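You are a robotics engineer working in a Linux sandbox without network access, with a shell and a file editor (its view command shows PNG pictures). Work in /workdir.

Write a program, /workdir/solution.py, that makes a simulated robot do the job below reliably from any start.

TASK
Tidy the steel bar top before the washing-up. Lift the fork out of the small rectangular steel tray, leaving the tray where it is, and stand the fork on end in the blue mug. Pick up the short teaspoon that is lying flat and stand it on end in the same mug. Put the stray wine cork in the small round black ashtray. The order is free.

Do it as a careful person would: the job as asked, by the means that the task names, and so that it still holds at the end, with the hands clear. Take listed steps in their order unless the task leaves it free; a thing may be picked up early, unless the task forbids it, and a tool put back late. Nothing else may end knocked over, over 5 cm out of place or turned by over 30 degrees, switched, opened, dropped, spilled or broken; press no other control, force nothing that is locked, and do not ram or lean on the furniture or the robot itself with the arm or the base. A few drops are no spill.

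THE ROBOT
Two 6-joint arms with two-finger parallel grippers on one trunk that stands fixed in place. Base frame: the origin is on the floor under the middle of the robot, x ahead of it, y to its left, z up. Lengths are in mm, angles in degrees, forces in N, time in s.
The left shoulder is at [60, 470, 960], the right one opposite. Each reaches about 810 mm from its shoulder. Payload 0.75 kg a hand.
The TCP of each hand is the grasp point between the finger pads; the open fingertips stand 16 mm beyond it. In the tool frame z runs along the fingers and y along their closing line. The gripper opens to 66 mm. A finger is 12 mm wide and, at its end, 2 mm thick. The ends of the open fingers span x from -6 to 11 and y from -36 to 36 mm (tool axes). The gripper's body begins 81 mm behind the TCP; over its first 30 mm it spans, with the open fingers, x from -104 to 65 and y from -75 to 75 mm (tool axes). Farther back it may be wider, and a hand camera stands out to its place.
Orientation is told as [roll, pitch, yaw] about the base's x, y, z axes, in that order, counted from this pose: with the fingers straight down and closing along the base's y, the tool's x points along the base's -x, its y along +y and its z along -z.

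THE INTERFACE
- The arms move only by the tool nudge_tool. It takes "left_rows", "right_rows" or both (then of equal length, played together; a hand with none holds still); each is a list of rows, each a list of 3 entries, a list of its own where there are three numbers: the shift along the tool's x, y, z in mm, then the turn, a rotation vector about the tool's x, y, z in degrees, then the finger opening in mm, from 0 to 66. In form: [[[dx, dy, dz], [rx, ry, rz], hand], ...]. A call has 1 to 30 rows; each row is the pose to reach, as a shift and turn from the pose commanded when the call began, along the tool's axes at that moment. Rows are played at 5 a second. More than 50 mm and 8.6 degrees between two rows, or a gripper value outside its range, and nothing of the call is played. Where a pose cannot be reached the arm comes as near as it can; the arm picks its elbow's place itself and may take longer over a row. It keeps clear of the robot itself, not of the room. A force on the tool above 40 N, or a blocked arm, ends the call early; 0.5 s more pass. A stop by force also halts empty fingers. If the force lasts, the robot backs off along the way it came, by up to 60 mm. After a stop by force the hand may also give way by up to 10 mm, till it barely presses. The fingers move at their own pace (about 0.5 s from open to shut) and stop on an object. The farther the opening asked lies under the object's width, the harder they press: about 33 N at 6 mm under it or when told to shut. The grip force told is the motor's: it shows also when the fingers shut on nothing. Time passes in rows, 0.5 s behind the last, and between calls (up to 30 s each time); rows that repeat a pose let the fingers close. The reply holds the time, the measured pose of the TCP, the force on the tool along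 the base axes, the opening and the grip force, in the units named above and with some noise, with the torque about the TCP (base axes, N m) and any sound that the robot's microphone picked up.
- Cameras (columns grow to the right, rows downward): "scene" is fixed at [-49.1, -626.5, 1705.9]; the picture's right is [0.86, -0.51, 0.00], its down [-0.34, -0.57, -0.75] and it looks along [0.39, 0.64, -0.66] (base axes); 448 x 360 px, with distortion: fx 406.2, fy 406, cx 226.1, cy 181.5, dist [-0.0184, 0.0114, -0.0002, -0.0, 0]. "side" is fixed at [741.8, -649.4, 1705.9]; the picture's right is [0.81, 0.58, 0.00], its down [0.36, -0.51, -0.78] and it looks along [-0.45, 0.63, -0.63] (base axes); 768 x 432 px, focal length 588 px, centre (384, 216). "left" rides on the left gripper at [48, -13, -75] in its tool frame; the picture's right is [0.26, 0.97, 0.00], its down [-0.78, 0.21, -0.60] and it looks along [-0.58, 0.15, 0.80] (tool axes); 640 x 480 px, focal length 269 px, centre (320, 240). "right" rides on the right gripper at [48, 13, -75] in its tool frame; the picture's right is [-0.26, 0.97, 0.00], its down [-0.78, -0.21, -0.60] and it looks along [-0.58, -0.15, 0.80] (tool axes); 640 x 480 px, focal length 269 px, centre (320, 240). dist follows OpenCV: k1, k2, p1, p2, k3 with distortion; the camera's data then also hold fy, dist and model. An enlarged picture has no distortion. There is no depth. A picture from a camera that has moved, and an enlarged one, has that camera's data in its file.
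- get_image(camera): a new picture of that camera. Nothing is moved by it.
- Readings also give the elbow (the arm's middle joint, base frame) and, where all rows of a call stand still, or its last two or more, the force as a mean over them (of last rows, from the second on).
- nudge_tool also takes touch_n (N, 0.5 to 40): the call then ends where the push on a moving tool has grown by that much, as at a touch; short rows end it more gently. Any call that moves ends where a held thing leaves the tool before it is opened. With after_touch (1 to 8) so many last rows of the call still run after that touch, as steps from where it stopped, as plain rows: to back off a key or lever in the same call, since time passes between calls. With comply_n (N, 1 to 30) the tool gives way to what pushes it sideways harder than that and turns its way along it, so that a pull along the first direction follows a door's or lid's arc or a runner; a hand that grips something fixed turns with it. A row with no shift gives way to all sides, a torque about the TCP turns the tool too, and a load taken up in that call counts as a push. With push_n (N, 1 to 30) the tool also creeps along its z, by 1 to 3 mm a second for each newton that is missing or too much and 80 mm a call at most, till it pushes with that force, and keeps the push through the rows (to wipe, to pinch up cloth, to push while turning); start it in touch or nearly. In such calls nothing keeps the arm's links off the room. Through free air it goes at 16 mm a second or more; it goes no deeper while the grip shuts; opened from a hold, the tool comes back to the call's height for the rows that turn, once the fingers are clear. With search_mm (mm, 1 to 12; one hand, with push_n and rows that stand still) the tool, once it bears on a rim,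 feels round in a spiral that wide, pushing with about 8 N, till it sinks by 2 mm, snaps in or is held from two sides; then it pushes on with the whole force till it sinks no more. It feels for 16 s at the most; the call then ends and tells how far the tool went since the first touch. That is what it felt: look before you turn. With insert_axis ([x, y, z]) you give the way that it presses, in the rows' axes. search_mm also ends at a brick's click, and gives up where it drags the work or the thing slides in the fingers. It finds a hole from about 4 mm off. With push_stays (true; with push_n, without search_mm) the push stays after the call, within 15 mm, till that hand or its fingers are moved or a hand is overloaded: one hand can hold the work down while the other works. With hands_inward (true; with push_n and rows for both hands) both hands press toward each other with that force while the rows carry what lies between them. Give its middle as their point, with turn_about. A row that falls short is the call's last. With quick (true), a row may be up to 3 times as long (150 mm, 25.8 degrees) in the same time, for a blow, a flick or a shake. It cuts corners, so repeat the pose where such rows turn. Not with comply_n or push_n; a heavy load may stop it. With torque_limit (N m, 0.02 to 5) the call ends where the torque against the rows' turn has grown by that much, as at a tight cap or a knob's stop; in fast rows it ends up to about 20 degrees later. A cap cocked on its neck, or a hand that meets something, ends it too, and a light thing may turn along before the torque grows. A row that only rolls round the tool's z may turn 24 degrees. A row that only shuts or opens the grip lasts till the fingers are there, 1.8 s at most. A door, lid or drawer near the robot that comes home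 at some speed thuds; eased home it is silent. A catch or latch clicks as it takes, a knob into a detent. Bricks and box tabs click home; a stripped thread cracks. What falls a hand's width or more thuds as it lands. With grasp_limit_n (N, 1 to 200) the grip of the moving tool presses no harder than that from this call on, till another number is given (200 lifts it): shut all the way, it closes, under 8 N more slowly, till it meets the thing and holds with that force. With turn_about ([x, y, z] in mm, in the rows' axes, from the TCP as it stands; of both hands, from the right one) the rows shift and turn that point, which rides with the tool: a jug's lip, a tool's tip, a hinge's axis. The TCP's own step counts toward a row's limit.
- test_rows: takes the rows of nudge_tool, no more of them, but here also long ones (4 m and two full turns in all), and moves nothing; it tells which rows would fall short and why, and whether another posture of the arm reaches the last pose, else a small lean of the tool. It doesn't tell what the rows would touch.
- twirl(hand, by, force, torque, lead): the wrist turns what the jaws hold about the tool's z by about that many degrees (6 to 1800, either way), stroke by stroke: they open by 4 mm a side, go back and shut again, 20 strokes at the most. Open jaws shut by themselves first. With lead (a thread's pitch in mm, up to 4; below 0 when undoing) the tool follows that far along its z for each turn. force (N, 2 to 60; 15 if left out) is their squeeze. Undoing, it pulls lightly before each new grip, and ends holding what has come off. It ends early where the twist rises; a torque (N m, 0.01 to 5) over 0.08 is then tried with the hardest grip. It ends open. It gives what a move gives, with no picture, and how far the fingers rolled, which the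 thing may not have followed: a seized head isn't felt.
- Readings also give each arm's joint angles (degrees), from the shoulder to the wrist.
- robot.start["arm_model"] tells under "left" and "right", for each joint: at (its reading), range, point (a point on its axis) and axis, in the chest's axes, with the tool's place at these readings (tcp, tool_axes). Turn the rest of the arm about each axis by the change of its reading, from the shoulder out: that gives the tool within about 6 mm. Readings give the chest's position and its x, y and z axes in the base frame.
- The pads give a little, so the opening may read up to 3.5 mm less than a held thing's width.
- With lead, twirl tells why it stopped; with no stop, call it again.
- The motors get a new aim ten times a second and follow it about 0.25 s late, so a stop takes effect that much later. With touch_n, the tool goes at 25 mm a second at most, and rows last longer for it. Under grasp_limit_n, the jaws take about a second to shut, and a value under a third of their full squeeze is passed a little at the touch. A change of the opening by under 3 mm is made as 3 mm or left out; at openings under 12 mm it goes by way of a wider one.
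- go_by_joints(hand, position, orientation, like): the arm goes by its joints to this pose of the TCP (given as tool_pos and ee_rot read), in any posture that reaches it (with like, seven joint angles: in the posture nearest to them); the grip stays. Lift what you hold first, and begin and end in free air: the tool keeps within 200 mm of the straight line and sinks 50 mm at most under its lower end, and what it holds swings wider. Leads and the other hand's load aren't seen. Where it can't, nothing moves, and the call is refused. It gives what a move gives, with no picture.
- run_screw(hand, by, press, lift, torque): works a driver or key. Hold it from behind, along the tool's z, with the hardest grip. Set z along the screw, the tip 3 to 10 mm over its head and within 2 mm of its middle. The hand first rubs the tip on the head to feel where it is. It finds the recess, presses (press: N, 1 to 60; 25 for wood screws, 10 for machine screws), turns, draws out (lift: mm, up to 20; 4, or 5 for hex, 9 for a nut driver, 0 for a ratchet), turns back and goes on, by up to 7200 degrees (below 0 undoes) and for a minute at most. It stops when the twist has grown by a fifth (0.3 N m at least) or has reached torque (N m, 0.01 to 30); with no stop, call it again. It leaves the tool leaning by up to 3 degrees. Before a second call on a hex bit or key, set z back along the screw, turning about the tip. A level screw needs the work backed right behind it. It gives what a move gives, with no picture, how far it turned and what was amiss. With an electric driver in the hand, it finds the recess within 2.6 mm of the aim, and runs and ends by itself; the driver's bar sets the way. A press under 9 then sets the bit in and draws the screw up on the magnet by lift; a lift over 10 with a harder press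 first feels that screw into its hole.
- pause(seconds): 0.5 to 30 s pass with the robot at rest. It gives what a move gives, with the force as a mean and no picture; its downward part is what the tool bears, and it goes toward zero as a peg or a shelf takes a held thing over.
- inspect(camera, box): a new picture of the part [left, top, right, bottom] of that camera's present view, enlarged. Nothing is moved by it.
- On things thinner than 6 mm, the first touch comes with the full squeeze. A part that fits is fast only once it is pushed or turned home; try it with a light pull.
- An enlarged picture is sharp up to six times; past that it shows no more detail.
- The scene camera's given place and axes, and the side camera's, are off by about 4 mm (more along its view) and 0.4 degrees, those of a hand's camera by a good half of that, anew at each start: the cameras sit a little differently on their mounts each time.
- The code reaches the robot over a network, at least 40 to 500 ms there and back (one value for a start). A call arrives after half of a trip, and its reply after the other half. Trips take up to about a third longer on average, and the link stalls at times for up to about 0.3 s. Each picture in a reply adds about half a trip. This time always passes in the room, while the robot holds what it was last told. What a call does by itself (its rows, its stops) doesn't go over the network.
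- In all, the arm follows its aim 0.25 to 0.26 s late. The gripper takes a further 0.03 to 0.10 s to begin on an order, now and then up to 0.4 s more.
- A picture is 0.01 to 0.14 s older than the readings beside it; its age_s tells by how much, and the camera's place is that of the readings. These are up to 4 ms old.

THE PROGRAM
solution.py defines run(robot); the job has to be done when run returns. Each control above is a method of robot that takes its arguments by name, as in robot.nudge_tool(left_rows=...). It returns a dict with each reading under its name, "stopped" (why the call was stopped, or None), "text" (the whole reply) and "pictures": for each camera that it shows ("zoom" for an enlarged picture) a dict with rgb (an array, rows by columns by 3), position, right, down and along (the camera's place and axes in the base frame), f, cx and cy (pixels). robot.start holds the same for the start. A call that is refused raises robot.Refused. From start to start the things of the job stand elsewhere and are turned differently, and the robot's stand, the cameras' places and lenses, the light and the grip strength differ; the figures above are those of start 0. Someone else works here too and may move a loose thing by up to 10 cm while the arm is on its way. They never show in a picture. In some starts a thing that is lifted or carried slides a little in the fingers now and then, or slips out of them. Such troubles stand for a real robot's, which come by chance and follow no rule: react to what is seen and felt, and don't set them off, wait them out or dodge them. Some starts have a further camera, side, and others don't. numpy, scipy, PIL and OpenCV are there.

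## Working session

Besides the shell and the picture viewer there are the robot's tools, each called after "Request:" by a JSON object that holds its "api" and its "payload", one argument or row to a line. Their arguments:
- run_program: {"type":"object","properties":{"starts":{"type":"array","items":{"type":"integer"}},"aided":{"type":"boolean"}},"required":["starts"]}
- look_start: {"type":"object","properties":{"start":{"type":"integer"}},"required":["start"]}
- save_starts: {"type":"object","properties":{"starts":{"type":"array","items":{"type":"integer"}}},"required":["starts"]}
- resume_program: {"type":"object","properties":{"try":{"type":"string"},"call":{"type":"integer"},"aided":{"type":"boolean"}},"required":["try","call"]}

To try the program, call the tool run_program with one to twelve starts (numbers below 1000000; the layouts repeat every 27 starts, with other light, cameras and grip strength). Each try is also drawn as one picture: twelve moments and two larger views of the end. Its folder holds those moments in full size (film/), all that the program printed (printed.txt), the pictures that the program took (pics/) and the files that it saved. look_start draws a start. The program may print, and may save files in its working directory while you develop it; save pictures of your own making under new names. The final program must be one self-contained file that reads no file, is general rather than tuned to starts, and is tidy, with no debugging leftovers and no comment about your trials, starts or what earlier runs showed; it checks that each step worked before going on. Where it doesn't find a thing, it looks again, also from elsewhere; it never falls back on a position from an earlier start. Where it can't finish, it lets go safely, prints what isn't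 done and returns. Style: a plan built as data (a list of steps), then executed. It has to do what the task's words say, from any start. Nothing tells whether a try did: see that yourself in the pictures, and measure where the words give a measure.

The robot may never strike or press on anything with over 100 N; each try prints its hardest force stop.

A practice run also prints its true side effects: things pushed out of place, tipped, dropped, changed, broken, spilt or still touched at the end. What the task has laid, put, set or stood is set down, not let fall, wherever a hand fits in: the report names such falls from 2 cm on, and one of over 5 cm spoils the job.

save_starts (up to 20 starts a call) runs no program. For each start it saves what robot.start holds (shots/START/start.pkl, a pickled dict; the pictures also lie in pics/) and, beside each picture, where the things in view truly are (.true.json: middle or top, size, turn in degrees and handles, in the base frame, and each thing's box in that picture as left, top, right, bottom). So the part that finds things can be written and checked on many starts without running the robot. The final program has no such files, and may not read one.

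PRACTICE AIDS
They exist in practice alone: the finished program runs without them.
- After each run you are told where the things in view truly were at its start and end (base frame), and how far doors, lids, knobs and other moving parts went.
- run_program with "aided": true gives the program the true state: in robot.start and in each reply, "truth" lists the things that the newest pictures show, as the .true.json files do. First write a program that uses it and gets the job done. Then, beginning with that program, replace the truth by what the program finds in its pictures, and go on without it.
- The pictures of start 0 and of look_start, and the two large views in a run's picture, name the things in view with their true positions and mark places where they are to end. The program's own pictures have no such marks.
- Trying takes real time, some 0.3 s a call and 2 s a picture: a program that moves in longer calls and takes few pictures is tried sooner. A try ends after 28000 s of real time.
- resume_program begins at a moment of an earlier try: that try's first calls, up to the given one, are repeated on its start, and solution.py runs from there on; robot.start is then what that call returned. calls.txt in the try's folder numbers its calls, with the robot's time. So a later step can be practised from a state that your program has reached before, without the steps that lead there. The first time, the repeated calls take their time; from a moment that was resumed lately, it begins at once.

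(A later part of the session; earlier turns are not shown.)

```bash
cd /workdir; cat > lay.py <<'E'
import pickle,json,glob,sys,numpy as np
def things(d):
    T={}
    for f in glob.glob(d+'/pics/*.true.json'):
        for t in json.load(open(f))['things']: T[t['name']]=t
    return T
if __name__=='__main__':
  for i in sorted(int(p.split('/')[1]) for p in glob.glob('shots/*')):
    d=f'shots/{i}'; s=pickle.load(open(d+'/start.pkl','rb')); T=things(d)
    print(i,list(s['pictures']),s['left_tool_pos'],s['right_tool_pos'],s['chest position'], s['pictures']['scene']['position'])
    for n in ['fork','sausage tray','teaspoon','wine cork','ashtray','mug','table bin','sleeve of plastic cups','cherry beer tap']+[k for k in T if k not in ['fork','sausage tray','teaspoon','wine cork','ashtray','mug','table bin','sleeve of plastic cups','cherry beer tap','dark beer tap','sink spout','hot tap','cold tap']]:
        t=T.get(n)
        print('    ',n,t and (t['centre'],t.get('size'),t.get('yaw'),t.get('tilt'),t.get('foot_top_z')))
E
python3 lay.py
```

```text
0 ['scene', 'right', 'left', 'side'] [251.6, 145.6, 1202.1] [300.2, -470.1, 1158.5] [-0.2, -0.0, 960.1] [ -49.1 -626.5 1705.9]
     fork ([420.0, -180.0, 935.0], [195.0, 25.0, 22.0], 178.0, 0, [924.0, 946.0])
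     sausage tray ([420.0, -180.0, 932.0], [200.0, 150.0, 25.0], 145.0, 0, [920.0, 945.0])
     teaspoon ([367.0, 0.0, 927.0], [140.0, 29.0, 14.0], 172.0, 0, [920.0, 934.0])
     wine cork ([310.0, 82.0, 931.0], [44.0, 22.0, 22.0], 46.0, 0, [920.0, 942.0])
     ashtray ([342.0, 320.0, 934.0], [80.0, 77.0, 28.0], 47.0, 0, [920.0, 948.0])
     mug ([621.0, -10.0, 968.0], [114.0, 78.0, 95.0], 84.0, 0, [920.0, 1015.0])
     table bin ([615.0, 155.0, 1005.0], [172.0, 168.0, 170.0], 0.0, 0, [920.0, 1090.0])
     sleeve of plastic cups ([525.0, 300.0, 1020.0], [66.0, 66.0, 200.0], 0.0, 0, [920.0, 1120.0])
     cherry beer tap ([470.0, 275.0, 1275.0], None, None, None, None)
1 ['scene', 'right', 'left', 'side'] [284.9, 211.1, 1202.8] [301.0, -469.9, 1158.7] [0.1, -0.1, 959.9] [1003.6 -343.6 1745.3]
     fork ([520.0, -130.0, 935.0], [195.0, 25.0, 22.0], 178.0, 0, [924.0, 946.0])
     sausage tray None
     teaspoon ([473.0, 60.0, 927.0], [140.0, 29.0, 14.0], 14.0, 0, [920.0, 934.0])
     wine cork ([513.0, 135.0, 931.0], [44.0, 22.0, 22.0], 87.0, 0, [920.0, 942.0])
     ashtray ([412.0, 231.0, 934.0], [80.0, 77.0, 28.0], 125.0, 0, [920.0, 948.0])
     mug ([635.0, 57.0, 968.0], [114.0, 78.0, 95.0], 6.0, 0, [920.0, 1015.0])
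     table bin None
     sleeve of plastic cups ([625.0, 350.0, 1020.0], [66.0, 66.0, 200.0], 0.0, 0, [920.0, 1120.0])
     cherry beer tap ([570.0, 325.0, 1275.0], None, None, None, None)
2 ['scene', 'right', 'left', 'side'] [300.2, 470.2, 1158.2] [300.8, -187.3, 1201.9] [-0.0, -0.1, 959.8] [ 751.8 -306.8 1773.3]
     fork ([420.0, -230.0, 935.0], [195.0, 25.0, 22.0], 178.0, 0, [924.0, 946.0])
     sausage tray ([420.0, -230.0, 932.0], [200.0, 150.0, 25.0], 145.0, 0, [920.0, 945.0])
     teaspoon ([396.0, -75.0, 927.0], [140.0, 29.0, 14.0], 5.0, 0, [920.0, 934.0])
     wine cork ([326.0, -11.0, 931.0], [44.0, 22.0, 22.0], -156.0, 0, [920.0, 942.0])
     ashtray ([435.0, 129.0, 934.0], [80.0, 77.0, 28.0], 60.0, 0, [920.0, 948.0])
     mug ([537.0, -60.0, 968.0], [114.0, 78.0, 95.0], 0.0, 0, [920.0, 1015.0])
     table bin None
     sleeve of plastic cups ([525.0, 250.0, 1020.0], [66.0, 66.0, 200.0], 0.0, 0, [920.0, 1120.0])
     cherry beer tap ([470.0, 225.0, 1275.0], None, None, None, None)
     white beer tap ([470.0, 535.0, 1275.0], None, None, None, None)
     spray bottle ([635.0, 285.0, 1039.0], [98.0, 51.0, 237.0], -70.0, 0, [920.0, 1157.0])
3 ['scene', 'right', 'left', 'side'] [300.3, 470.4, 1158.3] [300.5, -470.3, 1158.1] [0.2, -0.1, 960.0] [1013.2 -161.6 1772.1]
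     fork ([470.0, -180.0, 935.0], [195.0, 25.0, 22.0], 178.0, 0, [924.0, 946.0])
     sausage tray ([470.0, -180.0, 932.0], [200.0, 150.0, 25.0], 145.0, 0, [920.0, 945.0])
     teaspoon ([383.0, -16.0, 928.0], [140.0, 29.0, 14.0], -165.0, 1, [920.0, 936.0])
     wine cork ([345.0, 116.0, 931.0], [44.0, 22.0, 22.0], 94.0, 0, [920.0, 942.0])
     ashtray ([399.0, 328.0, 934.0], [80.0, 77.0, 28.0], 53.0, 0, [920.0, 948.0])
     mug ([570.0, -1.0, 968.0], [114.0, 78.0, 95.0], -9.0, 0, [920.0, 1015.0])
     table bin None
     sleeve of plastic cups ([575.0, 300.0, 1020.0], [66.0, 66.0, 200.0], 0.0, 0, [920.0, 1120.0])
     cherry beer tap ([520.0, 275.0, 1275.0], None, None, None, None)
     white beer tap ([520.0, 585.0, 1275.0], None, None, None, None)
     spray bottle trigger ([675.0, 363.0, 1113.0], None, None, None, None)
     spray bottle ([685.0, 335.0, 1039.0], [98.0, 51.0, 237.0], -70.0, 0, [920.0, 1157.0])
4 ['scene', 'right', 'left', 'side'] [300.5, 470.1, 1158.1] [300.3, -470.1, 1158.0] [0.0, 0.1, 960.0] [-193.8  606.  1586.4]
     fork ([420.0, -230.0, 935.0], [195.0, 25.0, 22.0], 178.0, 0, [924.0, 946.0])
     sausage tray ([420.0, -230.0, 932.0], [200.0, 150.0, 25.0], 145.0, 0, [920.0, 945.0])
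     teaspoon ([381.0, -33.0, 927.0], [140.0, 29.0, 14.0], -36.0, 0, [920.0, 934.0])
     wine cork ([483.0, 122.0, 931.0], [44.0, 22.0, 22.0], 155.0, 0, [920.0, 942.0])
     ashtray ([318.0, 191.0, 934.0], [80.0, 77.0, 28.0], -102.0, 0, [920.0, 948.0])
     mug ([537.0, -60.0, 968.0], [114.0, 78.0, 95.0], 0.0, 0, [920.0, 1015.0])
     table bin None
     sleeve of plastic cups ([525.0, 250.0, 1020.0], [66.0, 66.0, 200.0], 0.0, 0, [920.0, 1120.0])
     cherry beer tap ([470.0, 225.0, 1275.0], None, None, None, None)
     white beer tap ([470.0, 535.0, 1275.0], None, None, None, None)
     amber beer tap ([470.0, 690.0, 1275.0], None, None, None, None)
     spray bottle trigger ([625.0, 313.0, 1113.0], None, None, None, None)
     spray bottle ([635.0, 285.0, 1039.0], [98.0, 51.0, 237.0], -70.0, 0, [920.0, 1157.0])
     blonde beer tap ([470.0, 840.0, 1275.0], None, None, None, None)
5 ['scene', 'right', 'left', 'side'] [300.2, 469.9, 1157.8] [300.7, -470.5, 1158.3] [0.2, -0.0, 959.8] [ -72.8 -463.7 1795.9]
     fork ([420.0, -230.0, 935.0], [195.0, 25.0, 22.0], 178.0, 0, [924.0, 946.0])
     sausage tray ([420.0, -230.0, 932.0], [200.0, 150.0, 25.0], 145.0, 0, [920.0, 945.0])
     teaspoon ([355.0, -19.0, 927.0], [140.0, 29.0, 14.0], -41.0, 0, [920.0, 934.0])
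     wine cork ([462.0, 45.0, 931.0], [44.0, 22.0, 22.0], 122.0, 0, [920.0, 942.0])
     ashtray ([312.0, 200.0, 934.0], [80.0, 77.0, 28.0], -120.0, 0, [920.0, 948.0])
     mug ([650.0, -60.0, 968.0], [114.0, 78.0, 95.0], 79.0, 0, [920.0, 1015.0])
     table bin None
     sleeve of plastic cups ([525.0, 250.0, 1020.0], [66.0, 66.0, 200.0], 0.0, 0, [920.0, 1120.0])
     cherry beer tap ([470.0, 225.0, 1275.0], None, None, None, None)
     white beer tap ([470.0, 535.0, 1275.0], None, None, None, None)
     spray bottle trigger ([625.0, 313.0, 1113.0], None, None, None, None)
     spray bottle ([635.0, 285.0, 1039.0], [98.0, 51.0, 237.0], -70.0, 0, [920.0, 1157.0])
6 ['scene', 'right', 'left', 'side'] [300.3, 470.1, 1158.1] [257.9, -133.5, 1201.7] [0.2, 0.1, 959.9] [1050.7 -381.6 2081.9]
     fork ([470.0, -280.0, 935.0], [195.0, 25.0, 22.0], 178.0, 0, [924.0, 946.0])
     sausage tray ([470.0, -280.0, 932.0], [200.0, 150.0, 25.0], 145.0, 0, [920.0, 945.0])
     teaspoon ([447.0, -75.0, 927.0], [140.0, 29.0, 14.0], -90.0, 0, [920.0, 934.0])
     wine cork ([367.0, -12.0, 931.0], [44.0, 22.0, 22.0], 90.0, 0, [920.0, 942.0])
     ashtray ([393.0, 151.0, 934.0], [80.0, 77.0, 28.0], 152.0, 0, [920.0, 948.0])
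     mug ([667.0, -172.0, 968.0], [114.0, 78.0, 95.0], -105.0, 0, [920.0, 1015.0])
     table bin None
     sleeve of plastic cups ([575.0, 200.0, 1020.0], [66.0, 66.0, 200.0], 0.0, 0, [920.0, 1120.0])
     cherry beer tap ([520.0, 175.0, 1275.0], None, None, None, None)
     white beer tap ([520.0, 485.0, 1275.0], None, None, None, None)
     spray bottle trigger ([675.0, 263.0, 1113.0], None, None, None, None)
7 ['scene', 'right', 'left', 'side'] [283.5, 212.9, 1202.6] [300.9, -470.2, 1158.3] [0.1, -0.2, 960.1] [1158.3 -706.  1901.2]
     fork ([470.0, -130.0, 935.0], [195.0, 25.0, 22.0], 178.0, 0, [924.0, 946.0])
     sausage tray ([470.0, -130.0, 932.0], [200.0, 150.0, 25.0], 145.0, 0, [920.0, 945.0])
     teaspoon ([444.0, 33.0, 927.0], [140.0, 29.0, 14.0], -1.0, 0, [920.0, 934.0])
     wine cork ([517.0, 172.0, 931.0], [44.0, 22.0, 22.0], -61.0, 0, [920.0, 942.0])
     ashtray ([367.0, 380.0, 934.0], [80.0, 77.0, 28.0], 166.0, 0, [920.0, 948.0])
     mug ([587.0, 40.0, 968.0], [114.0, 78.0, 95.0], 0.0, 0, [920.0, 1015.0])
     table bin ([665.0, 205.0, 1005.0], [172.0, 168.0, 170.0], 0.0, 0, [920.0, 1090.0])
     sleeve of plastic cups ([575.0, 350.0, 1020.0], [66.0, 66.0, 200.0], 0.0, 0, [920.0, 1120.0])
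     cherry beer tap ([520.0, 325.0, 1275.0], None, None, None, None)
8 ['scene', 'right', 'left', 'side'] [255.6, 137.5, 1202.1] [300.4, -469.7, 1158.5] [0.1, -0.0, 959.8] [ 891.2  -90.8 1848.9]
     fork ([420.0, -130.0, 935.0], [195.0, 25.0, 22.0], 178.0, 0, [924.0, 946.0])
     sausage tray ([420.0, -130.0, 932.0], [200.0, 150.0, 25.0], 145.0, 0, [920.0, 945.0])
     teaspoon ([346.0, 55.0, 927.0], [140.0, 29.0, 14.0], 177.0, 0, [920.0, 934.0])
     wine cork ([393.0, 114.0, 931.0], [44.0, 22.0, 22.0], 150.0, 0, [920.0, 942.0])
     ashtray ([443.0, 206.0, 934.0], [80.0, 77.0, 28.0], 71.0, 0, [920.0, 948.0])
     mug ([642.0, 37.0, 968.0], [114.0, 78.0, 95.0], -53.0, 0, [920.0, 1015.0])
     table bin ([615.0, 205.0, 1005.0], [172.0, 168.0, 170.0], 0.0, 0, [920.0, 1090.0])
     sleeve of plastic cups ([525.0, 350.0, 1020.0], [66.0, 66.0, 200.0], 0.0, 0, [920.0, 1120.0])
     cherry beer tap ([470.0, 325.0, 1275.0], None, None, None, None)
9 ['scene', 'right', 'left', 'side'] [300.5, 469.7, 1158.4] [257.5, -133.6, 1201.3] [0.1, -0.1, 960.0] [ 743.  -604.1 1597.7]
     fork ([470.0, -280.0, 935.0], [195.0, 25.0, 22.0], 178.0, 0, [924.0, 946.0])
     sausage tray ([470.0, -280.0, 932.0], [200.0, 150.0, 25.0], 145.0, 0, [920.0, 945.0])
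     teaspoon ([404.0, -117.0, 927.0], [140.0, 29.0, 14.0], 8.0, 0, [920.0, 934.0])
     wine cork ([427.0, 17.0, 931.0], [44.0, 22.0, 22.0], 163.0, 0, [920.0, 942.0])
     ashtray ([367.0, 194.0, 934.0], [80.0, 77.0, 28.0], 96.0, 0, [920.0, 948.0])
     mug ([704.0, -138.0, 968.0], [114.0, 78.0, 95.0], -51.0, 0, [920.0, 1015.0])
     table bin None
     sleeve of plastic cups ([575.0, 200.0, 1020.0], [66.0, 66.0, 200.0], 0.0, 0, [920.0, 1120.0])
     cherry beer tap ([520.0, 175.0, 1275.0], None, None, None, None)
     white beer tap ([520.0, 485.0, 1275.0], None, None, None, None)
     amber beer tap ([520.0, 640.0, 1275.0], None, None, None, None)
     blonde beer tap ([520.0, 790.0, 1275.0], None, None, None, None)
     spray bottle trigger ([675.0, 263.0, 1113.0], None, None, None, None)
10 ['scene', 'right', 'left', 'side'] [300.6, 470.2, 1157.6] [300.3, -470.1, 1158.2] [0.1, 0.1, 960.0] [ 941.2 -156.4 1851.3]
     fork ([470.0, -180.0, 935.0], [195.0, 25.0, 22.0], 178.0, 0, [924.0, 946.0])
     sausage tray ([470.0, -180.0, 932.0], [200.0, 150.0, 25.0], 145.0, 0, [920.0, 945.0])
     teaspoon ([425.0, -3.0, 927.0], [140.0, 29.0, 14.0], 166.0, 0, [920.0, 934.0])
     wine cork ([364.0, 140.0, 931.0], [44.0, 22.0, 22.0], -104.0, 0, [920.0, 942.0])
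     ashtray ([486.0, 199.0, 934.0], [80.0, 77.0, 28.0], 70.0, 0, [920.0, 948.0])
     mug ([587.0, -10.0, 968.0], [114.0, 78.0, 95.0], 0.0, 0, [920.0, 1015.0])
     table bin None
     sleeve of plastic cups ([575.0, 300.0, 1020.0], [66.0, 66.0, 200.0], 0.0, 0, [920.0, 1120.0])
     cherry beer tap ([520.0, 275.0, 1275.0], None, None, None, None)
     spray bottle trigger ([675.0, 363.0, 1113.0], None, None, None, None)
     spray bottle ([685.0, 335.0, 1039.0], [98.0, 51.0, 237.0], -70.0, 0, [920.0, 1157.0])
11 ['scene', 'right', 'left', 'side'] [300.2, 469.9, 1158.1] [300.5, -469.9, 1158.5] [0.2, 0.0, 960.1] [-169.9 -594.5 1579.6]
     fork ([420.0, -230.0, 935.0], [195.0, 25.0, 22.0], 178.0, 0, [924.0, 946.0])
     sausage tray ([420.0, -230.0, 932.0], [200.0, 150.0, 25.0], 145.0, 0, [920.0, 945.0])
     teaspoon ([370.0, -70.0, 927.0], [140.0, 29.0, 14.0], -180.0, 0, [920.0, 934.0])
     wine cork ([424.0, 192.0, 931.0], [44.0, 22.0, 22.0], -16.0, 0, [920.0, 942.0])
     ashtray ([386.0, 4.0, 934.0], [80.0, 77.0, 28.0], -78.0, 0, [920.0, 948.0])
     mug ([618.0, -62.0, 968.0], [114.0, 78.0, 95.0], 113.0, 0, [920.0, 1015.0])
     table bin None
     sleeve of plastic cups ([525.0, 250.0, 1020.0], [66.0, 66.0, 200.0], 0.0, 0, [920.0, 1120.0])
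     cherry beer tap ([470.0, 225.0, 1275.0], None, None, None, None)
     white beer tap ([470.0, 535.0, 1275.0], None, None, None, None)
     amber beer tap ([470.0, 690.0, 1275.0], None, None, None, None)
     spray bottle trigger ([625.0, 313.0, 1113.0], None, None, None, None)
     spray bottle ([635.0, 285.0, 1039.0], [98.0, 51.0, 237.0], -70.0, 0, [920.0, 1157.0])
     blonde beer tap ([470.0, 840.0, 1275.0], None, None, None, None)
12 ['scene', 'right', 'left', 'side'] [300.3, 469.8, 1158.4] [300.3, -469.6, 1158.5] [-0.1, 0.0, 959.9] [ 463.9  662.7 1777.8]
     fork ([420.0, -230.0, 935.0], [195.0, 25.0, 22.0], 178.0, 0, [924.0, 946.0])
     sausage tray ([420.0, -230.0, 932.0], [200.0, 150.0, 25.0], 145.0, 0, [920.0, 945.0])
     teaspoon ([390.0, -25.0, 927.0], [140.0, 29.0, 14.0], -163.0, 0, [920.0, 934.0])
     wine cork ([330.0, 75.0, 931.0], [44.0, 22.0, 22.0], 83.0, 0, [920.0, 942.0])
     ashtray ([417.0, 235.0, 934.0], [80.0, 77.0, 28.0], 73.0, 0, [920.0, 948.0])
     mug ([610.0, -134.0, 968.0], [114.0, 78.0, 95.0], -84.0, 0, [920.0, 1015.0])
     table bin None
     sleeve of plastic cups ([525.0, 250.0, 1020.0], [66.0, 66.0, 200.0], 0.0, 0, [920.0, 1120.0])
     cherry beer tap ([470.0, 225.0, 1275.0], None, None, None, None)
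     spray bottle ([635.0, 285.0, 1039.0], [98.0, 51.0, 237.0], -70.0, 0, [920.0, 1157.0])
13 ['scene', 'right', 'left', 'side'] [300.3, 470.0, 1158.0] [300.6, -470.4, 1158.3] [0.0, -0.1, 960.2] [ 950.4 -146.8 1802. ]
     fork ([420.0, -230.0, 935.0], [195.0, 25.0, 22.0], 178.0, 0, [924.0, 946.0])
     sausage tray ([420.0, -230.0, 932.0], [200.0, 150.0, 25.0], 145.0, 0, [920.0, 945.0])
     teaspoon ([353.0, -53.0, 927.0], [140.0, 29.0, 14.0], -172.0, 0, [920.0, 934.0])
     wine cork ([429.0, 131.0, 931.0], [44.0, 22.0, 22.0], -176.0, 0, [920.0, 942.0])
     ashtray ([320.0, 177.0, 934.0], [80.0, 77.0, 28.0], -56.0, 0, [920.0, 948.0])
     mug ([537.0, -60.0, 968.0], [114.0, 78.0, 95.0], 0.0, 0, [920.0, 1015.0])
     table bin None
     sleeve of plastic cups ([525.0, 250.0, 1020.0], [66.0, 66.0, 200.0], 0.0, 0, [920.0, 1120.0])
     cherry beer tap ([470.0, 225.0, 1275.0], None, None, None, None)
     white beer tap ([470.0, 535.0, 1275.0], None, None, None, None)
     spray bottle ([635.0, 285.0, 1039.0], [98.0, 51.0, 237.0], -70.0, 0, [920.0, 1157.0])
14 ['scene', 'right', 'left', 'side'] [300.2, 470.1, 1158.3] [301.6, -186.2, 1202.4] [0.0, -0.0, 959.9] [ 552.5  623.3 1828.8]
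     fork ([470.0, -280.0, 935.0], [195.0, 25.0, 22.0], 178.0, 0, [924.0, 946.0])
     sausage tray ([470.0, -280.0, 932.0], [200.0, 150.0, 25.0], 145.0, 0, [920.0, 945.0])
     teaspoon ([481.0, -93.0, 927.0], [140.0, 29.0, 14.0], 164.0, 0, [920.0, 934.0])
     wine cork ([394.0, 32.0, 931.0], [44.0, 22.0, 22.0], -110.0, 0, [920.0, 942.0])
     ashtray ([417.0, 152.0, 934.0], [80.0, 77.0, 28.0], 39.0, 0, [920.0, 948.0])
     mug ([696.0, -177.0, 968.0], [114.0, 78.0, 95.0], -94.0, 0, [920.0, 1015.0])
     table bin None
     sleeve of plastic cups ([575.0, 200.0, 1020.0], [66.0, 66.0, 200.0], 0.0, 0, [920.0, 1120.0])
     cherry beer tap ([520.0, 175.0, 1275.0], None, None, None, None)
     white beer tap ([520.0, 485.0, 1275.0], None, None, None, None)
     amber beer tap ([520.0, 640.0, 1275.0], None, None, None, None)
     blonde beer tap ([520.0, 790.0, 1275.0], None, None, None, None)
15 ['scene', 'right', 'left', 'side'] [300.6, 469.4, 1158.0] [300.6, -470.5, 1158.2] [0.1, 0.0, 960.1] [-298.8 -663.5 1994.4]
     fork ([420.0, -230.0, 935.0], [195.0, 25.0, 22.0], 178.0, 0, [924.0, 946.0])
     sausage tray ([420.0, -230.0, 932.0], [200.0, 150.0, 25.0], 145.0, 0, [920.0, 945.0])
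     teaspoon ([396.0, -35.0, 927.0], [140.0, 29.0, 14.0], -14.0, 0, [920.0, 934.0])
     wine cork ([405.0, 73.0, 931.0], [44.0, 22.0, 22.0], -97.0, 0, [920.0, 942.0])
     ashtray ([388.0, 203.0, 934.0], [80.0, 77.0, 28.0], -154.0, 0, [920.0, 948.0])
     mug ([537.0, -60.0, 968.0], [114.0, 78.0, 95.0], 0.0, 0, [920.0, 1015.0])
     table bin None
     sleeve of plastic cups ([525.0, 250.0, 1020.0], [66.0, 66.0, 200.0], 0.0, 0, [920.0, 1120.0])
     cherry beer tap ([470.0, 225.0, 1275.0], None, None, None, None)
     white beer tap ([470.0, 535.0, 1275.0], None, None, None, None)
     amber beer tap ([470.0, 690.0, 1275.0], None, None, None, None)
     spray bottle trigger ([625.0, 313.0, 1113.0], None, None, None, None)
     spray bottle ([635.0, 285.0, 1039.0], [98.0, 51.0, 237.0], -70.0, 0, [920.0, 1157.0])
     blonde beer tap ([470.0, 840.0, 1275.0], None, None, None, None)
16 ['scene', 'right', 'left', 'side'] [300.3, 470.4, 1157.9] [253.4, -142.0, 1202.5] [-0.0, -0.1, 960.0] [ 132.2  663.5 1740.8]
     fork ([420.0, -230.0, 935.0], [195.0, 25.0, 22.0], 178.0, 0, [924.0, 946.0])
     sausage tray ([420.0, -230.0, 932.0], [200.0, 150.0, 25.0], 145.0, 0, [920.0, 945.0])
     teaspoon ([370.0, -70.0, 927.0], [140.0, 29.0, 14.0], -180.0, 0, [920.0, 934.0])
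     wine cork ([336.0, -16.0, 931.0], [44.0, 22.0, 22.0], 50.0, 0, [920.0, 942.0])
     ashtray ([425.0, 140.0, 934.0], [80.0, 77.0, 28.0], 43.0, 0, [920.0, 948.0])
     mug ([628.0, -55.0, 968.0], [114.0, 78.0, 95.0], -161.0, 0, [920.0, 1015.0])
     table bin None
     sleeve of plastic cups ([525.0, 250.0, 1020.0], [66.0, 66.0, 200.0], 0.0, 0, [920.0, 1120.0])
     cherry beer tap ([470.0, 225.0, 1275.0], None, None, None, None)
     white beer tap ([470.0, 535.0, 1275.0], None, None, None, None)
     spray bottle trigger ([625.0, 313.0, 1113.0], None, None, None, None)
     spray bottle ([635.0, 285.0, 1039.0], [98.0, 51.0, 237.0], -70.0, 0, [920.0, 1157.0])
17 ['scene', 'right', 'left', 'side'] [300.3, 470.7, 1158.4] [300.4, -469.6, 1158.7] [0.1, -0.0, 959.9] [ 879.7 -596.2 1642. ]
     fork ([420.0, -230.0, 935.0], [195.0, 25.0, 22.0], 178.0, 0, [924.0, 946.0])
     sausage tray ([420.0, -230.0, 932.0], [200.0, 150.0, 25.0], 145.0, 0, [920.0, 945.0])
     teaspoon ([407.0, -24.0, 927.0], [140.0, 29.0, 14.0], -54.0, 0, [920.0, 934.0])
     wine cork ([407.0, 166.0, 931.0], [44.0, 22.0, 22.0], -91.0, 0, [920.0, 942.0])
     ashtray ([315.0, 171.0, 934.0], [80.0, 77.0, 28.0], 96.0, 0, [920.0, 948.0])
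     mug ([630.0, -66.0, 968.0], [114.0, 78.0, 95.0], 12.0, 0, [920.0, 1015.0])
     table bin None
     sleeve of plastic cups ([525.0, 250.0, 1020.0], [66.0, 66.0, 200.0], 0.0, 0, [920.0, 1120.0])
     cherry beer tap ([470.0, 225.0, 1275.0], None, None, None, None)
     white beer tap ([470.0, 535.0, 1275.0], None, None, None, None)
     amber beer tap ([470.0, 690.0, 1275.0], None, None, None, None)
     spray bottle trigger ([625.0, 313.0, 1113.0], None, None, None, None)
     spray bottle ([635.0, 285.0, 1039.0], [98.0, 51.0, 237.0], -70.0, 0, [920.0, 1157.0])
18 ['scene', 'right', 'left', 'side'] [300.4, 469.6, 1197.0] [256.0, -135.7, 1201.9] [-0.2, -0.1, 960.1] [ 699.8 -465.8 1764.3]
     fork ([470.0, -280.0, 935.0], [195.0, 25.0, 22.0], 178.0, 0, [924.0, 946.0])
     sausage tray ([470.0, -280.0, 932.0], [200.0, 150.0, 25.0], 145.0, 0, [920.0, 945.0])
     teaspoon ([384.0, -106.0, 928.0], [140.0, 29.0, 14.0], 170.0, 1, [920.0, 936.0])
     wine cork ([427.0, 66.0, 931.0], [44.0, 22.0, 22.0], -93.0, 0, [920.0, 942.0])
     ashtray ([391.0, 215.0, 934.0], [80.0, 77.0, 28.0], -76.0, 0, [920.0, 948.0])
     mug ([672.0, -147.0, 968.0], [114.0, 78.0, 95.0], -55.0, 0, [920.0, 1015.0])
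     table bin None
     sleeve of plastic cups ([575.0, 200.0, 1020.0], [66.0, 66.0, 200.0], 0.0, 0, [920.0, 1120.0])
     cherry beer tap ([520.0, 175.0, 1275.0], None, None, None, None)
     white beer tap ([520.0, 485.0, 1275.0], None, None, None, None)
     amber beer tap ([520.0, 640.0, 1275.0], None, None, None, None)
     blonde beer tap ([520.0, 790.0, 1275.0], None, None, None, None)
     spray bottle trigger ([675.0, 263.0, 1113.0], None, None, None, None)
19 ['scene', 'right', 'left', 'side'] [256.9, 135.1, 1201.8] [300.4, -470.7, 1158.5] [0.2, -0.1, 960.2] [ 929.  -247.3 1846.7]
     fork ([470.0, -130.0, 935.0], [195.0, 25.0, 22.0], 178.0, 0, [924.0, 946.0])
     sausage tray ([470.0, -130.0, 932.0], [200.0, 150.0, 25.0], 145.0, 0, [920.0, 945.0])
     teaspoon ([436.0, 44.0, 927.0], [140.0, 29.0, 14.0], 12.0, 0, [920.0, 934.0])
     wine cork ([438.0, 170.0, 931.0], [44.0, 22.0, 22.0], 21.0, 0, [920.0, 942.0])
     ashtray ([442.0, 262.0, 934.0], [80.0, 77.0, 28.0], 147.0, 0, [920.0, 948.0])
     mug ([587.0, 40.0, 968.0], [114.0, 78.0, 95.0], 0.0, 0, [920.0, 1015.0])
     table bin None
     sleeve of plastic cups ([575.0, 350.0, 1020.0], [66.0, 66.0, 200.0], 0.0, 0, [920.0, 1120.0])
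     cherry beer tap ([520.0, 325.0, 1275.0], None, None, None, None)
20 ['scene', 'right', 'left', 'side'] [300.4, 469.8, 1157.7] [300.3, -470.5, 1157.9] [-0.0, 0.1, 960.1] [1155.3 -646.7 1925.4]
     fork ([420.0, -230.0, 935.0], [195.0, 25.0, 22.0], 178.0, 0, [924.0, 946.0])
     sausage tray ([420.0, -230.0, 932.0], [200.0, 150.0, 25.0], 145.0, 0, [920.0, 945.0])
     teaspoon ([341.0, -43.0, 927.0], [140.0, 29.0, 14.0], 150.0, 0, [920.0, 934.0])
     wine cork ([319.0, 59.0, 931.0], [44.0, 22.0, 22.0], -76.0, 0, [920.0, 942.0])
     ashtray ([348.0, 277.0, 934.0], [80.0, 77.0, 28.0], -149.0, 0, [920.0, 948.0])
     mug ([641.0, -71.0, 968.0], [114.0, 78.0, 95.0], -126.0, 0, [920.0, 1015.0])
     table bin None
     sleeve of plastic cups ([525.0, 250.0, 1020.0], [66.0, 66.0, 200.0], 0.0, 0, [920.0, 1120.0])
     cherry beer tap ([470.0, 225.0, 1275.0], None, None, None, None)
     white beer tap ([470.0, 535.0, 1275.0], None, None, None, None)
     spray bottle trigger ([625.0, 313.0, 1113.0], None, None, None, None)
     spray bottle ([635.0, 285.0, 1039.0], [98.0, 51.0, 237.0], -70.0, 0, [920.0, 1157.0])
21 ['scene', 'right', 'left', 'side'] [301.5, 186.9, 1202.4] [300.8, -469.9, 1158.2] [-0.3, -0.1, 960.0] [ 422.8 -682.6 1784. ]
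     fork ([420.0, -180.0, 935.0], [195.0, 25.0, 22.0], 178.0, 0, [924.0, 946.0])
     sausage tray ([420.0, -180.0, 932.0], [200.0, 150.0, 25.0], 145.0, 0, [920.0, 945.0])
     teaspoon ([345.0, 16.0, 927.0], [140.0, 29.0, 14.0], -2.0, 0, [920.0, 934.0])
     wine cork ([453.0, 226.0, 931.0], [44.0, 22.0, 22.0], -124.0, 0, [920.0, 942.0])
     ashtray ([336.0, 298.0, 934.0], [80.0, 77.0, 28.0], -31.0, 0, [920.0, 948.0])
     mug ([537.0, -10.0, 968.0], [114.0, 78.0, 95.0], 0.0, 0, [920.0, 1015.0])
     table bin ([615.0, 155.0, 1005.0], [172.0, 168.0, 170.0], 0.0, 0, [920.0, 1090.0])
     sleeve of plastic cups ([525.0, 300.0, 1020.0], [66.0, 66.0, 200.0], 0.0, 0, [920.0, 1120.0])
     cherry beer tap ([470.0, 275.0, 1275.0], None, None, None, None)
     spray bottle ([635.0, 335.0, 1039.0], [98.0, 51.0, 237.0], -70.0, 0, [920.0, 1157.0])
     white beer tap ([470.0, 585.0, 1275.0], None, None, None, None)
22 ['scene', 'right', 'left', 'side'] [300.1, 470.4, 1158.1] [297.4, -192.8, 1202.2] [0.1, 0.0, 960.2] [ 926.5 -271.8 1723.3]
     fork ([420.0, -230.0, 935.0], [195.0, 25.0, 22.0], 178.0, 0, [924.0, 946.0])
     sausage tray ([420.0, -230.0, 932.0], [200.0, 150.0, 25.0], 145.0, 0, [920.0, 945.0])
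     teaspoon ([406.0, -74.0, 927.0], [140.0, 29.0, 14.0], -177.0, 0, [920.0, 934.0])
     wine cork ([392.0, -24.0, 931.0], [44.0, 22.0, 22.0], 4.0, 0, [920.0, 942.0])
     ashtray ([418.0, 186.0, 934.0], [80.0, 77.0, 28.0], 8.0, 0, [920.0, 948.0])
     mug ([628.0, -69.0, 968.0], [114.0, 78.0, 95.0], -27.0, 0, [920.0, 1015.0])
     table bin None
     sleeve of plastic cups ([525.0, 250.0, 1020.0], [66.0, 66.0, 200.0], 0.0, 0, [920.0, 1120.0])
     cherry beer tap ([470.0, 225.0, 1275.0], None, None, None, None)
     white beer tap ([470.0, 535.0, 1275.0], None, None, None, None)
     spray bottle trigger ([625.0, 313.0, 1113.0], None, None, None, None)
     spray bottle ([635.0, 285.0, 1039.0], [98.0, 51.0, 237.0], -70.0, 0, [920.0, 1157.0])
23 ['scene', 'right', 'left', 'side'] [300.1, 470.3, 1158.6] [300.6, -470.1, 1158.3] [0.0, 0.0, 960.0] [ 963.2   23.2 1866.2]
     fork ([470.0, -180.0, 935.0], [195.0, 25.0, 22.0], 178.0, 0, [924.0, 946.0])
     sausage tray ([470.0, -180.0, 932.0], [200.0, 150.0, 25.0], 145.0, 0, [920.0, 945.0])
     teaspoon ([421.0, -2.0, 927.0], [140.0, 29.0, 14.0], 160.0, 0, [920.0, 934.0])
     wine cork ([486.0, 259.0, 931.0], [44.0, 22.0, 22.0], 94.0, 0, [920.0, 942.0])
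     ashtray ([388.0, 139.0, 934.0], [80.0, 77.0, 28.0], 64.0, 0, [920.0, 948.0])
     mug ([587.0, -10.0, 968.0], [114.0, 78.0, 95.0], 0.0, 0, [920.0, 1015.0])
     table bin None
     sleeve of plastic cups ([575.0, 300.0, 1020.0], [66.0, 66.0, 200.0], 0.0, 0, [920.0, 1120.0])
     cherry beer tap ([520.0, 275.0, 1275.0], None, None, None, None)
     spray bottle trigger ([675.0, 363.0, 1113.0], None, None, None, None)
     spray bottle ([685.0, 335.0, 1039.0], [98.0, 51.0, 237.0], -70.0, 0, [920.0, 1157.0])
24 ['scene', 'right', 'left', 'side'] [284.5, 211.4, 1202.2] [300.4, -469.9, 1158.3] [0.0, 0.1, 960.0] [ 648.8  549.5 1821.2]
     fork ([470.0, -130.0, 935.0], [195.0, 25.0, 22.0], 178.0, 0, [924.0, 946.0])
     sausage tray ([470.0, -130.0, 932.0], [200.0, 150.0, 25.0], 145.0, 0, [920.0, 945.0])
     teaspoon ([445.0, 26.0, 927.0], [140.0, 29.0, 14.0], 176.0, 0, [920.0, 934.0])
     wine cork ([436.0, 82.0, 931.0], [44.0, 22.0, 22.0], -100.0, 0, [920.0, 942.0])
     ashtray ([362.0, 364.0, 934.0], [80.0, 77.0, 28.0], 131.0, 0, [920.0, 948.0])
     mug ([587.0, 40.0, 968.0], [114.0, 78.0, 95.0], 0.0, 0, [920.0, 1015.0])
     table bin ([665.0, 205.0, 1005.0], [172.0, 168.0, 170.0], 0.0, 0, [920.0, 1090.0])
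     sleeve of plastic cups ([575.0, 350.0, 1020.0], [66.0, 66.0, 200.0], 0.0, 0, [920.0, 1120.0])
     cherry beer tap ([520.0, 325.0, 1275.0], None, None, None, None)
     spray bottle trigger ([675.0, 413.0, 1113.0], None, None, None, None)
25 ['scene', 'right', 'left', 'side'] [300.1, 470.2, 1158.5] [300.9, -470.1, 1158.4] [0.1, -0.0, 959.8] [ 864.2 -897.  1905.3]
     fork ([470.0, -230.0, 935.0], [195.0, 25.0, 22.0], 178.0, 0, [924.0, 946.0])
     sausage tray ([470.0, -230.0, 932.0], [200.0, 150.0, 25.0], 145.0, 0, [920.0, 945.0])
     teaspoon ([381.0, -29.0, 928.0], [140.0, 29.0, 14.0], -171.0, 1, [920.0, 937.0])
     wine cork ([478.0, 215.0, 931.0], [44.0, 22.0, 22.0], -108.0, 0, [920.0, 942.0])
     ashtray ([379.0, 216.0, 934.0], [80.0, 77.0, 28.0], -58.0, 0, [920.0, 948.0])
     mug ([587.0, -60.0, 968.0], [114.0, 78.0, 95.0], 0.0, 0, [920.0, 1015.0])
     table bin None
     sleeve of plastic cups ([575.0, 250.0, 1020.0], [66.0, 66.0, 200.0], 0.0, 0, [920.0, 1120.0])
     cherry beer tap ([520.0, 225.0, 1275.0], None, None, None, None)
     white beer tap ([520.0, 535.0, 1275.0], None, None, None, None)
     amber beer tap ([520.0, 690.0, 1275.0], None, None, None, None)
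     spray bottle trigger ([675.0, 313.0, 1113.0], None, None, None, None)
     blonde beer tap ([520.0, 840.0, 1275.0], None, None, None, None)
26 ['scene', 'right', 'left', 'side'] [282.3, 214.8, 1202.1] [300.8, -470.5, 1158.3] [0.2, 0.0, 959.9] [ 960.1  -31.3 1784.9]
     fork ([420.0, -130.0, 935.0], [195.0, 25.0, 22.0], 178.0, 0, [924.0, 946.0])
     sausage tray ([420.0, -130.0, 932.0], [200.0, 150.0, 25.0], 145.0, 0, [920.0, 945.0])
     teaspoon ([370.0, 30.0, 927.0], [140.0, 29.0, 14.0], -180.0, 0, [920.0, 934.0])
     wine cork ([452.0, 135.0, 931.0], [44.0, 22.0, 22.0], -3.0, 0, [920.0, 942.0])
     ashtray ([334.0, 277.0, 934.0], [80.0, 77.0, 28.0], -154.0, 0, [920.0, 948.0])
     mug ([551.0, 58.0, 968.0], [114.0, 78.0, 95.0], -178.0, 0, [920.0, 1015.0])
     table bin ([615.0, 205.0, 1005.0], [172.0, 168.0, 170.0], 0.0, 0, [920.0, 1090.0])
     sleeve of plastic cups ([525.0, 350.0, 1020.0], [66.0, 66.0, 200.0], 0.0, 0, [920.0, 1120.0])
     cherry beer tap ([470.0, 325.0, 1275.0], None, None, None, None)
     spray bottle ([635.0, 385.0, 1039.0], [98.0, 51.0, 237.0], -70.0, 0, [920.0, 1157.0])
```

```bash
cd /workdir; cat > mont.py <<'E'
import cv2,numpy as np,sys
def mont(ims,cols,out,labels=None):
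    h=max(i.shape[0] for i in ims); w=max(i.shape[1] for i in ims)
    rows=(len(ims)+cols-1)//cols
    M=np.zeros((rows*h,cols*w,3),np.uint8)
    for k,i in enumerate(ims):
        i=i.copy()
        if i.ndim==2: i=cv2.cvtColor(i,cv2.COLOR_GRAY2BGR)
        if labels: cv2.putText(i,str(labels[k]),(4,16),0,0.55,(0,255,0),2)
        M[k//cols*h:k//cols*h+i.shape[0],k%cols*w:k%cols*w+i.shape[1]]=i
    cv2.imwrite(out,M)
E
mkdir -p v; python3 -c "
from mont import *
mont([cv2.imread(f'shots/{i}/pics/000_scene.png') for i in range(0,12)],4,'v/a.png',list(range(12)))
mont([cv2.imread(f'shots/{i}/pics/000_scene.png') for i in range(12,27)],4,'v/b.png',list(range(12,27)))
"
```

```text
(no output)
```

View /workdir/v/a.png

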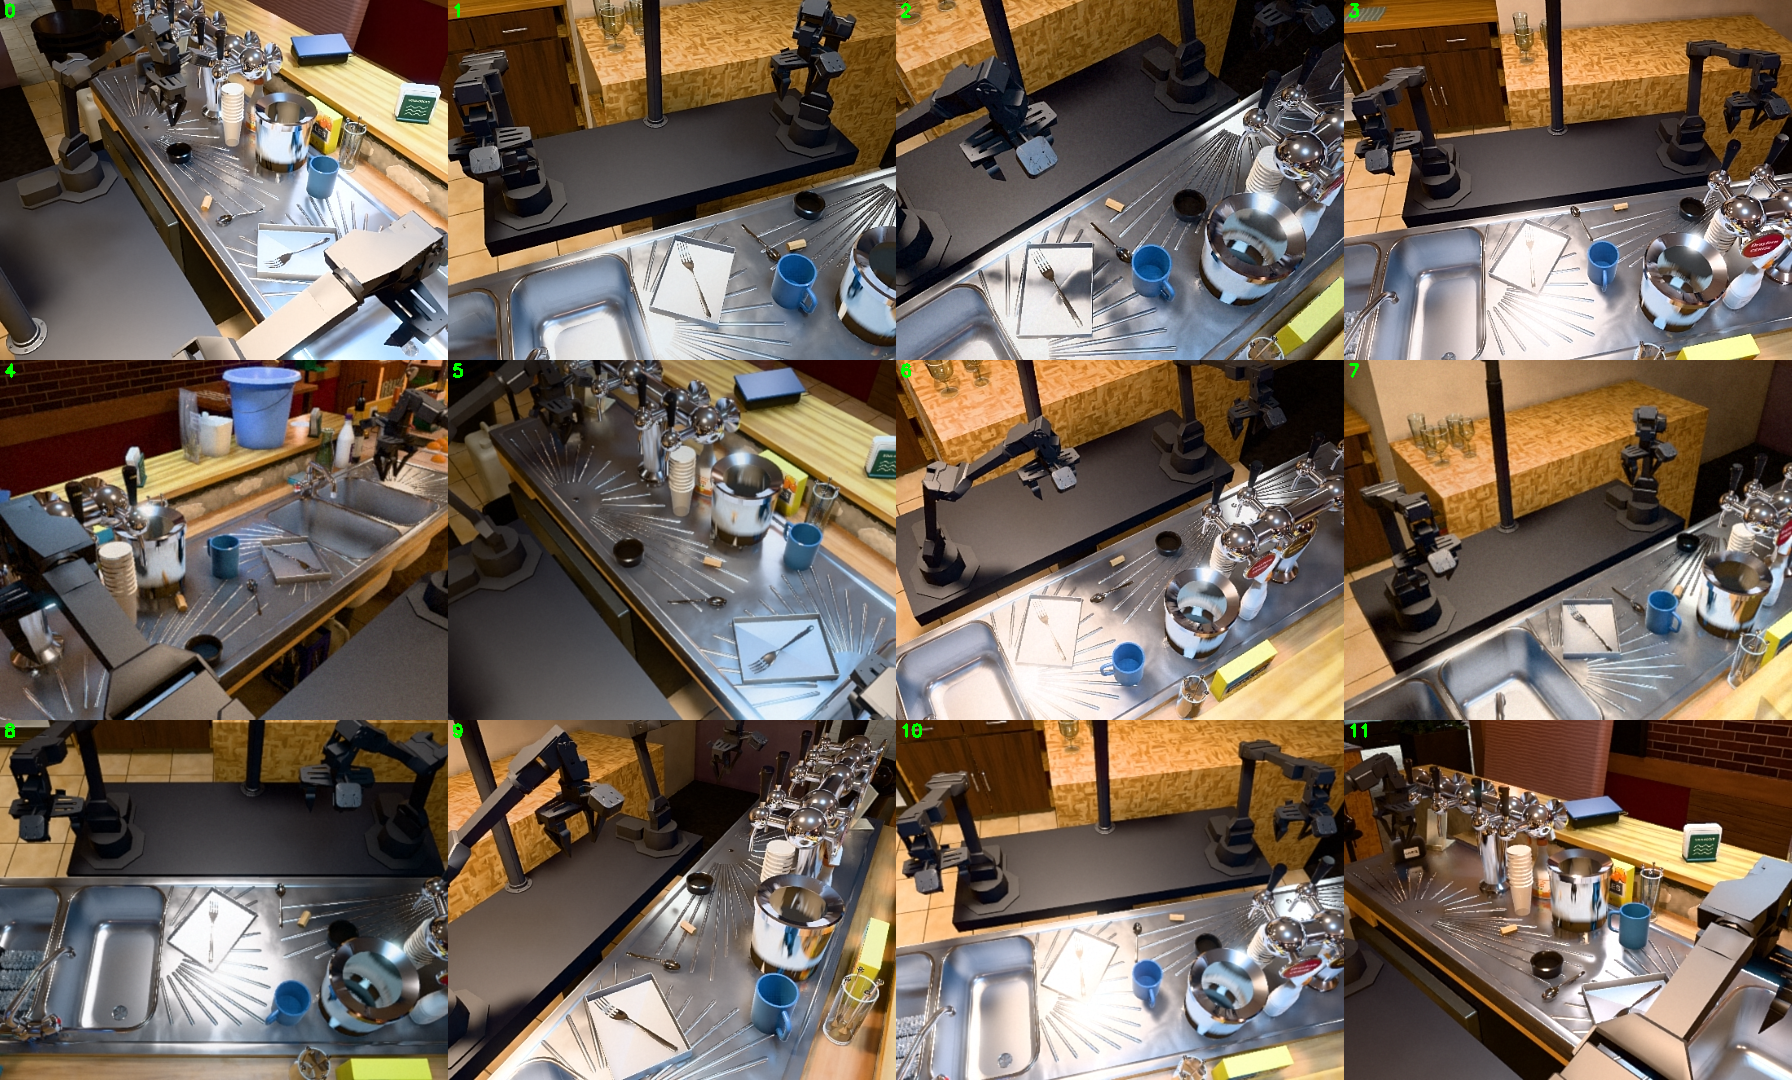

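View /workdir/v/b.png

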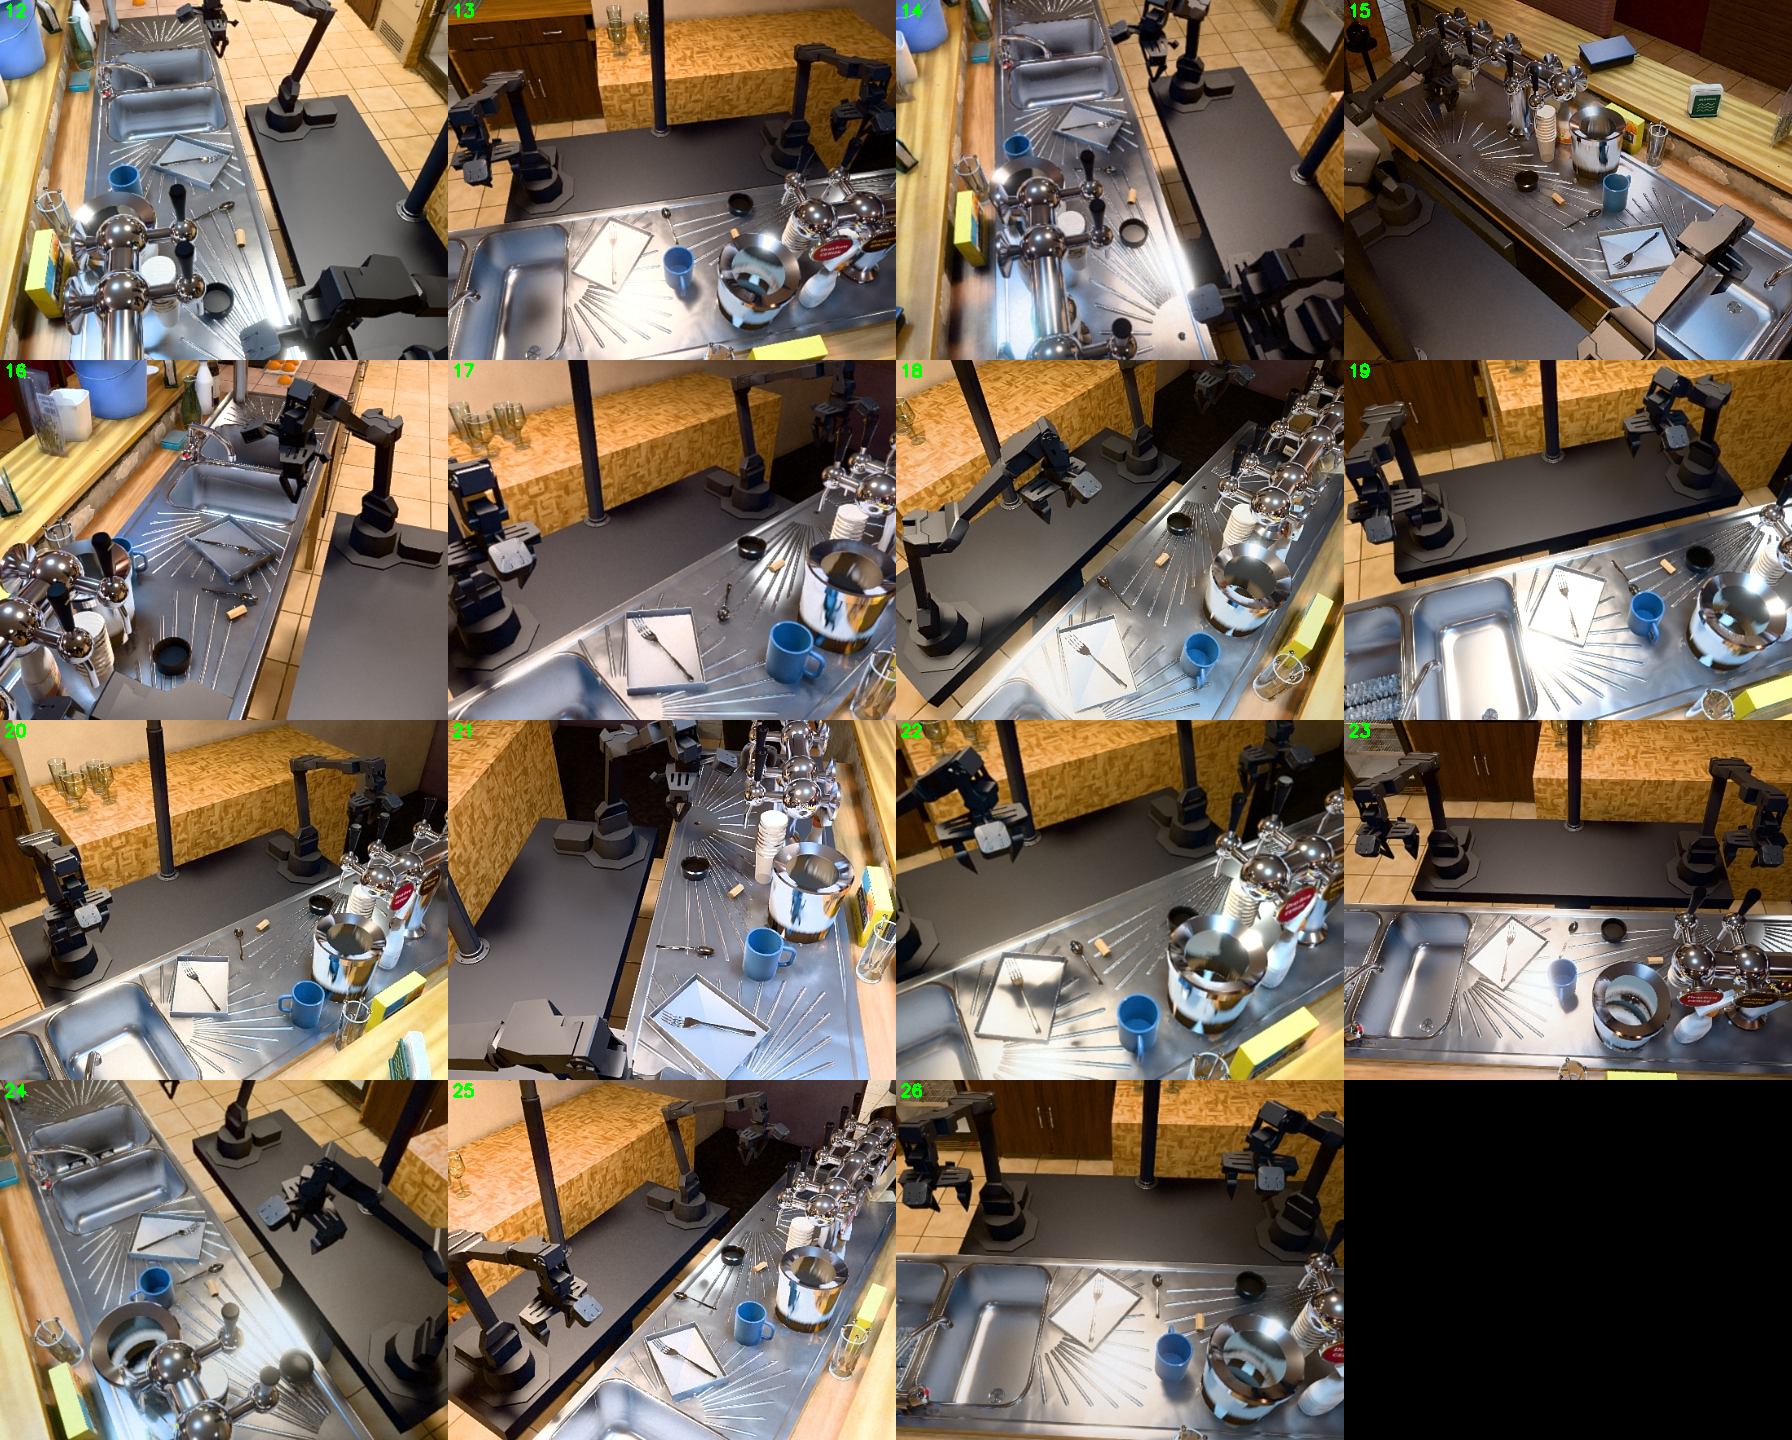

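```bash
cd /workdir; python3 -c "
from mont import *
ids=[1,2,3,4,6,8,10,12,16]
mont([cv2.resize(cv2.imread(f'shots/{i}/pics/000_side.png'),None,fx=.8,fy=.8,interpolation=cv2.INTER_AREA) for i in ids],3,'v/a.png',ids)
ims=[cv2.imread(f'shots/{i}/pics/000_{c}.png') for i,c in [(1,'left'),(2,'right'),(6,'right'),(8,'left'),(16,'right'),(21,'left')]]
mont(ims,3,'v/b.png',[1,2,6,8,16,21])
"
```

```text
(no output)
```

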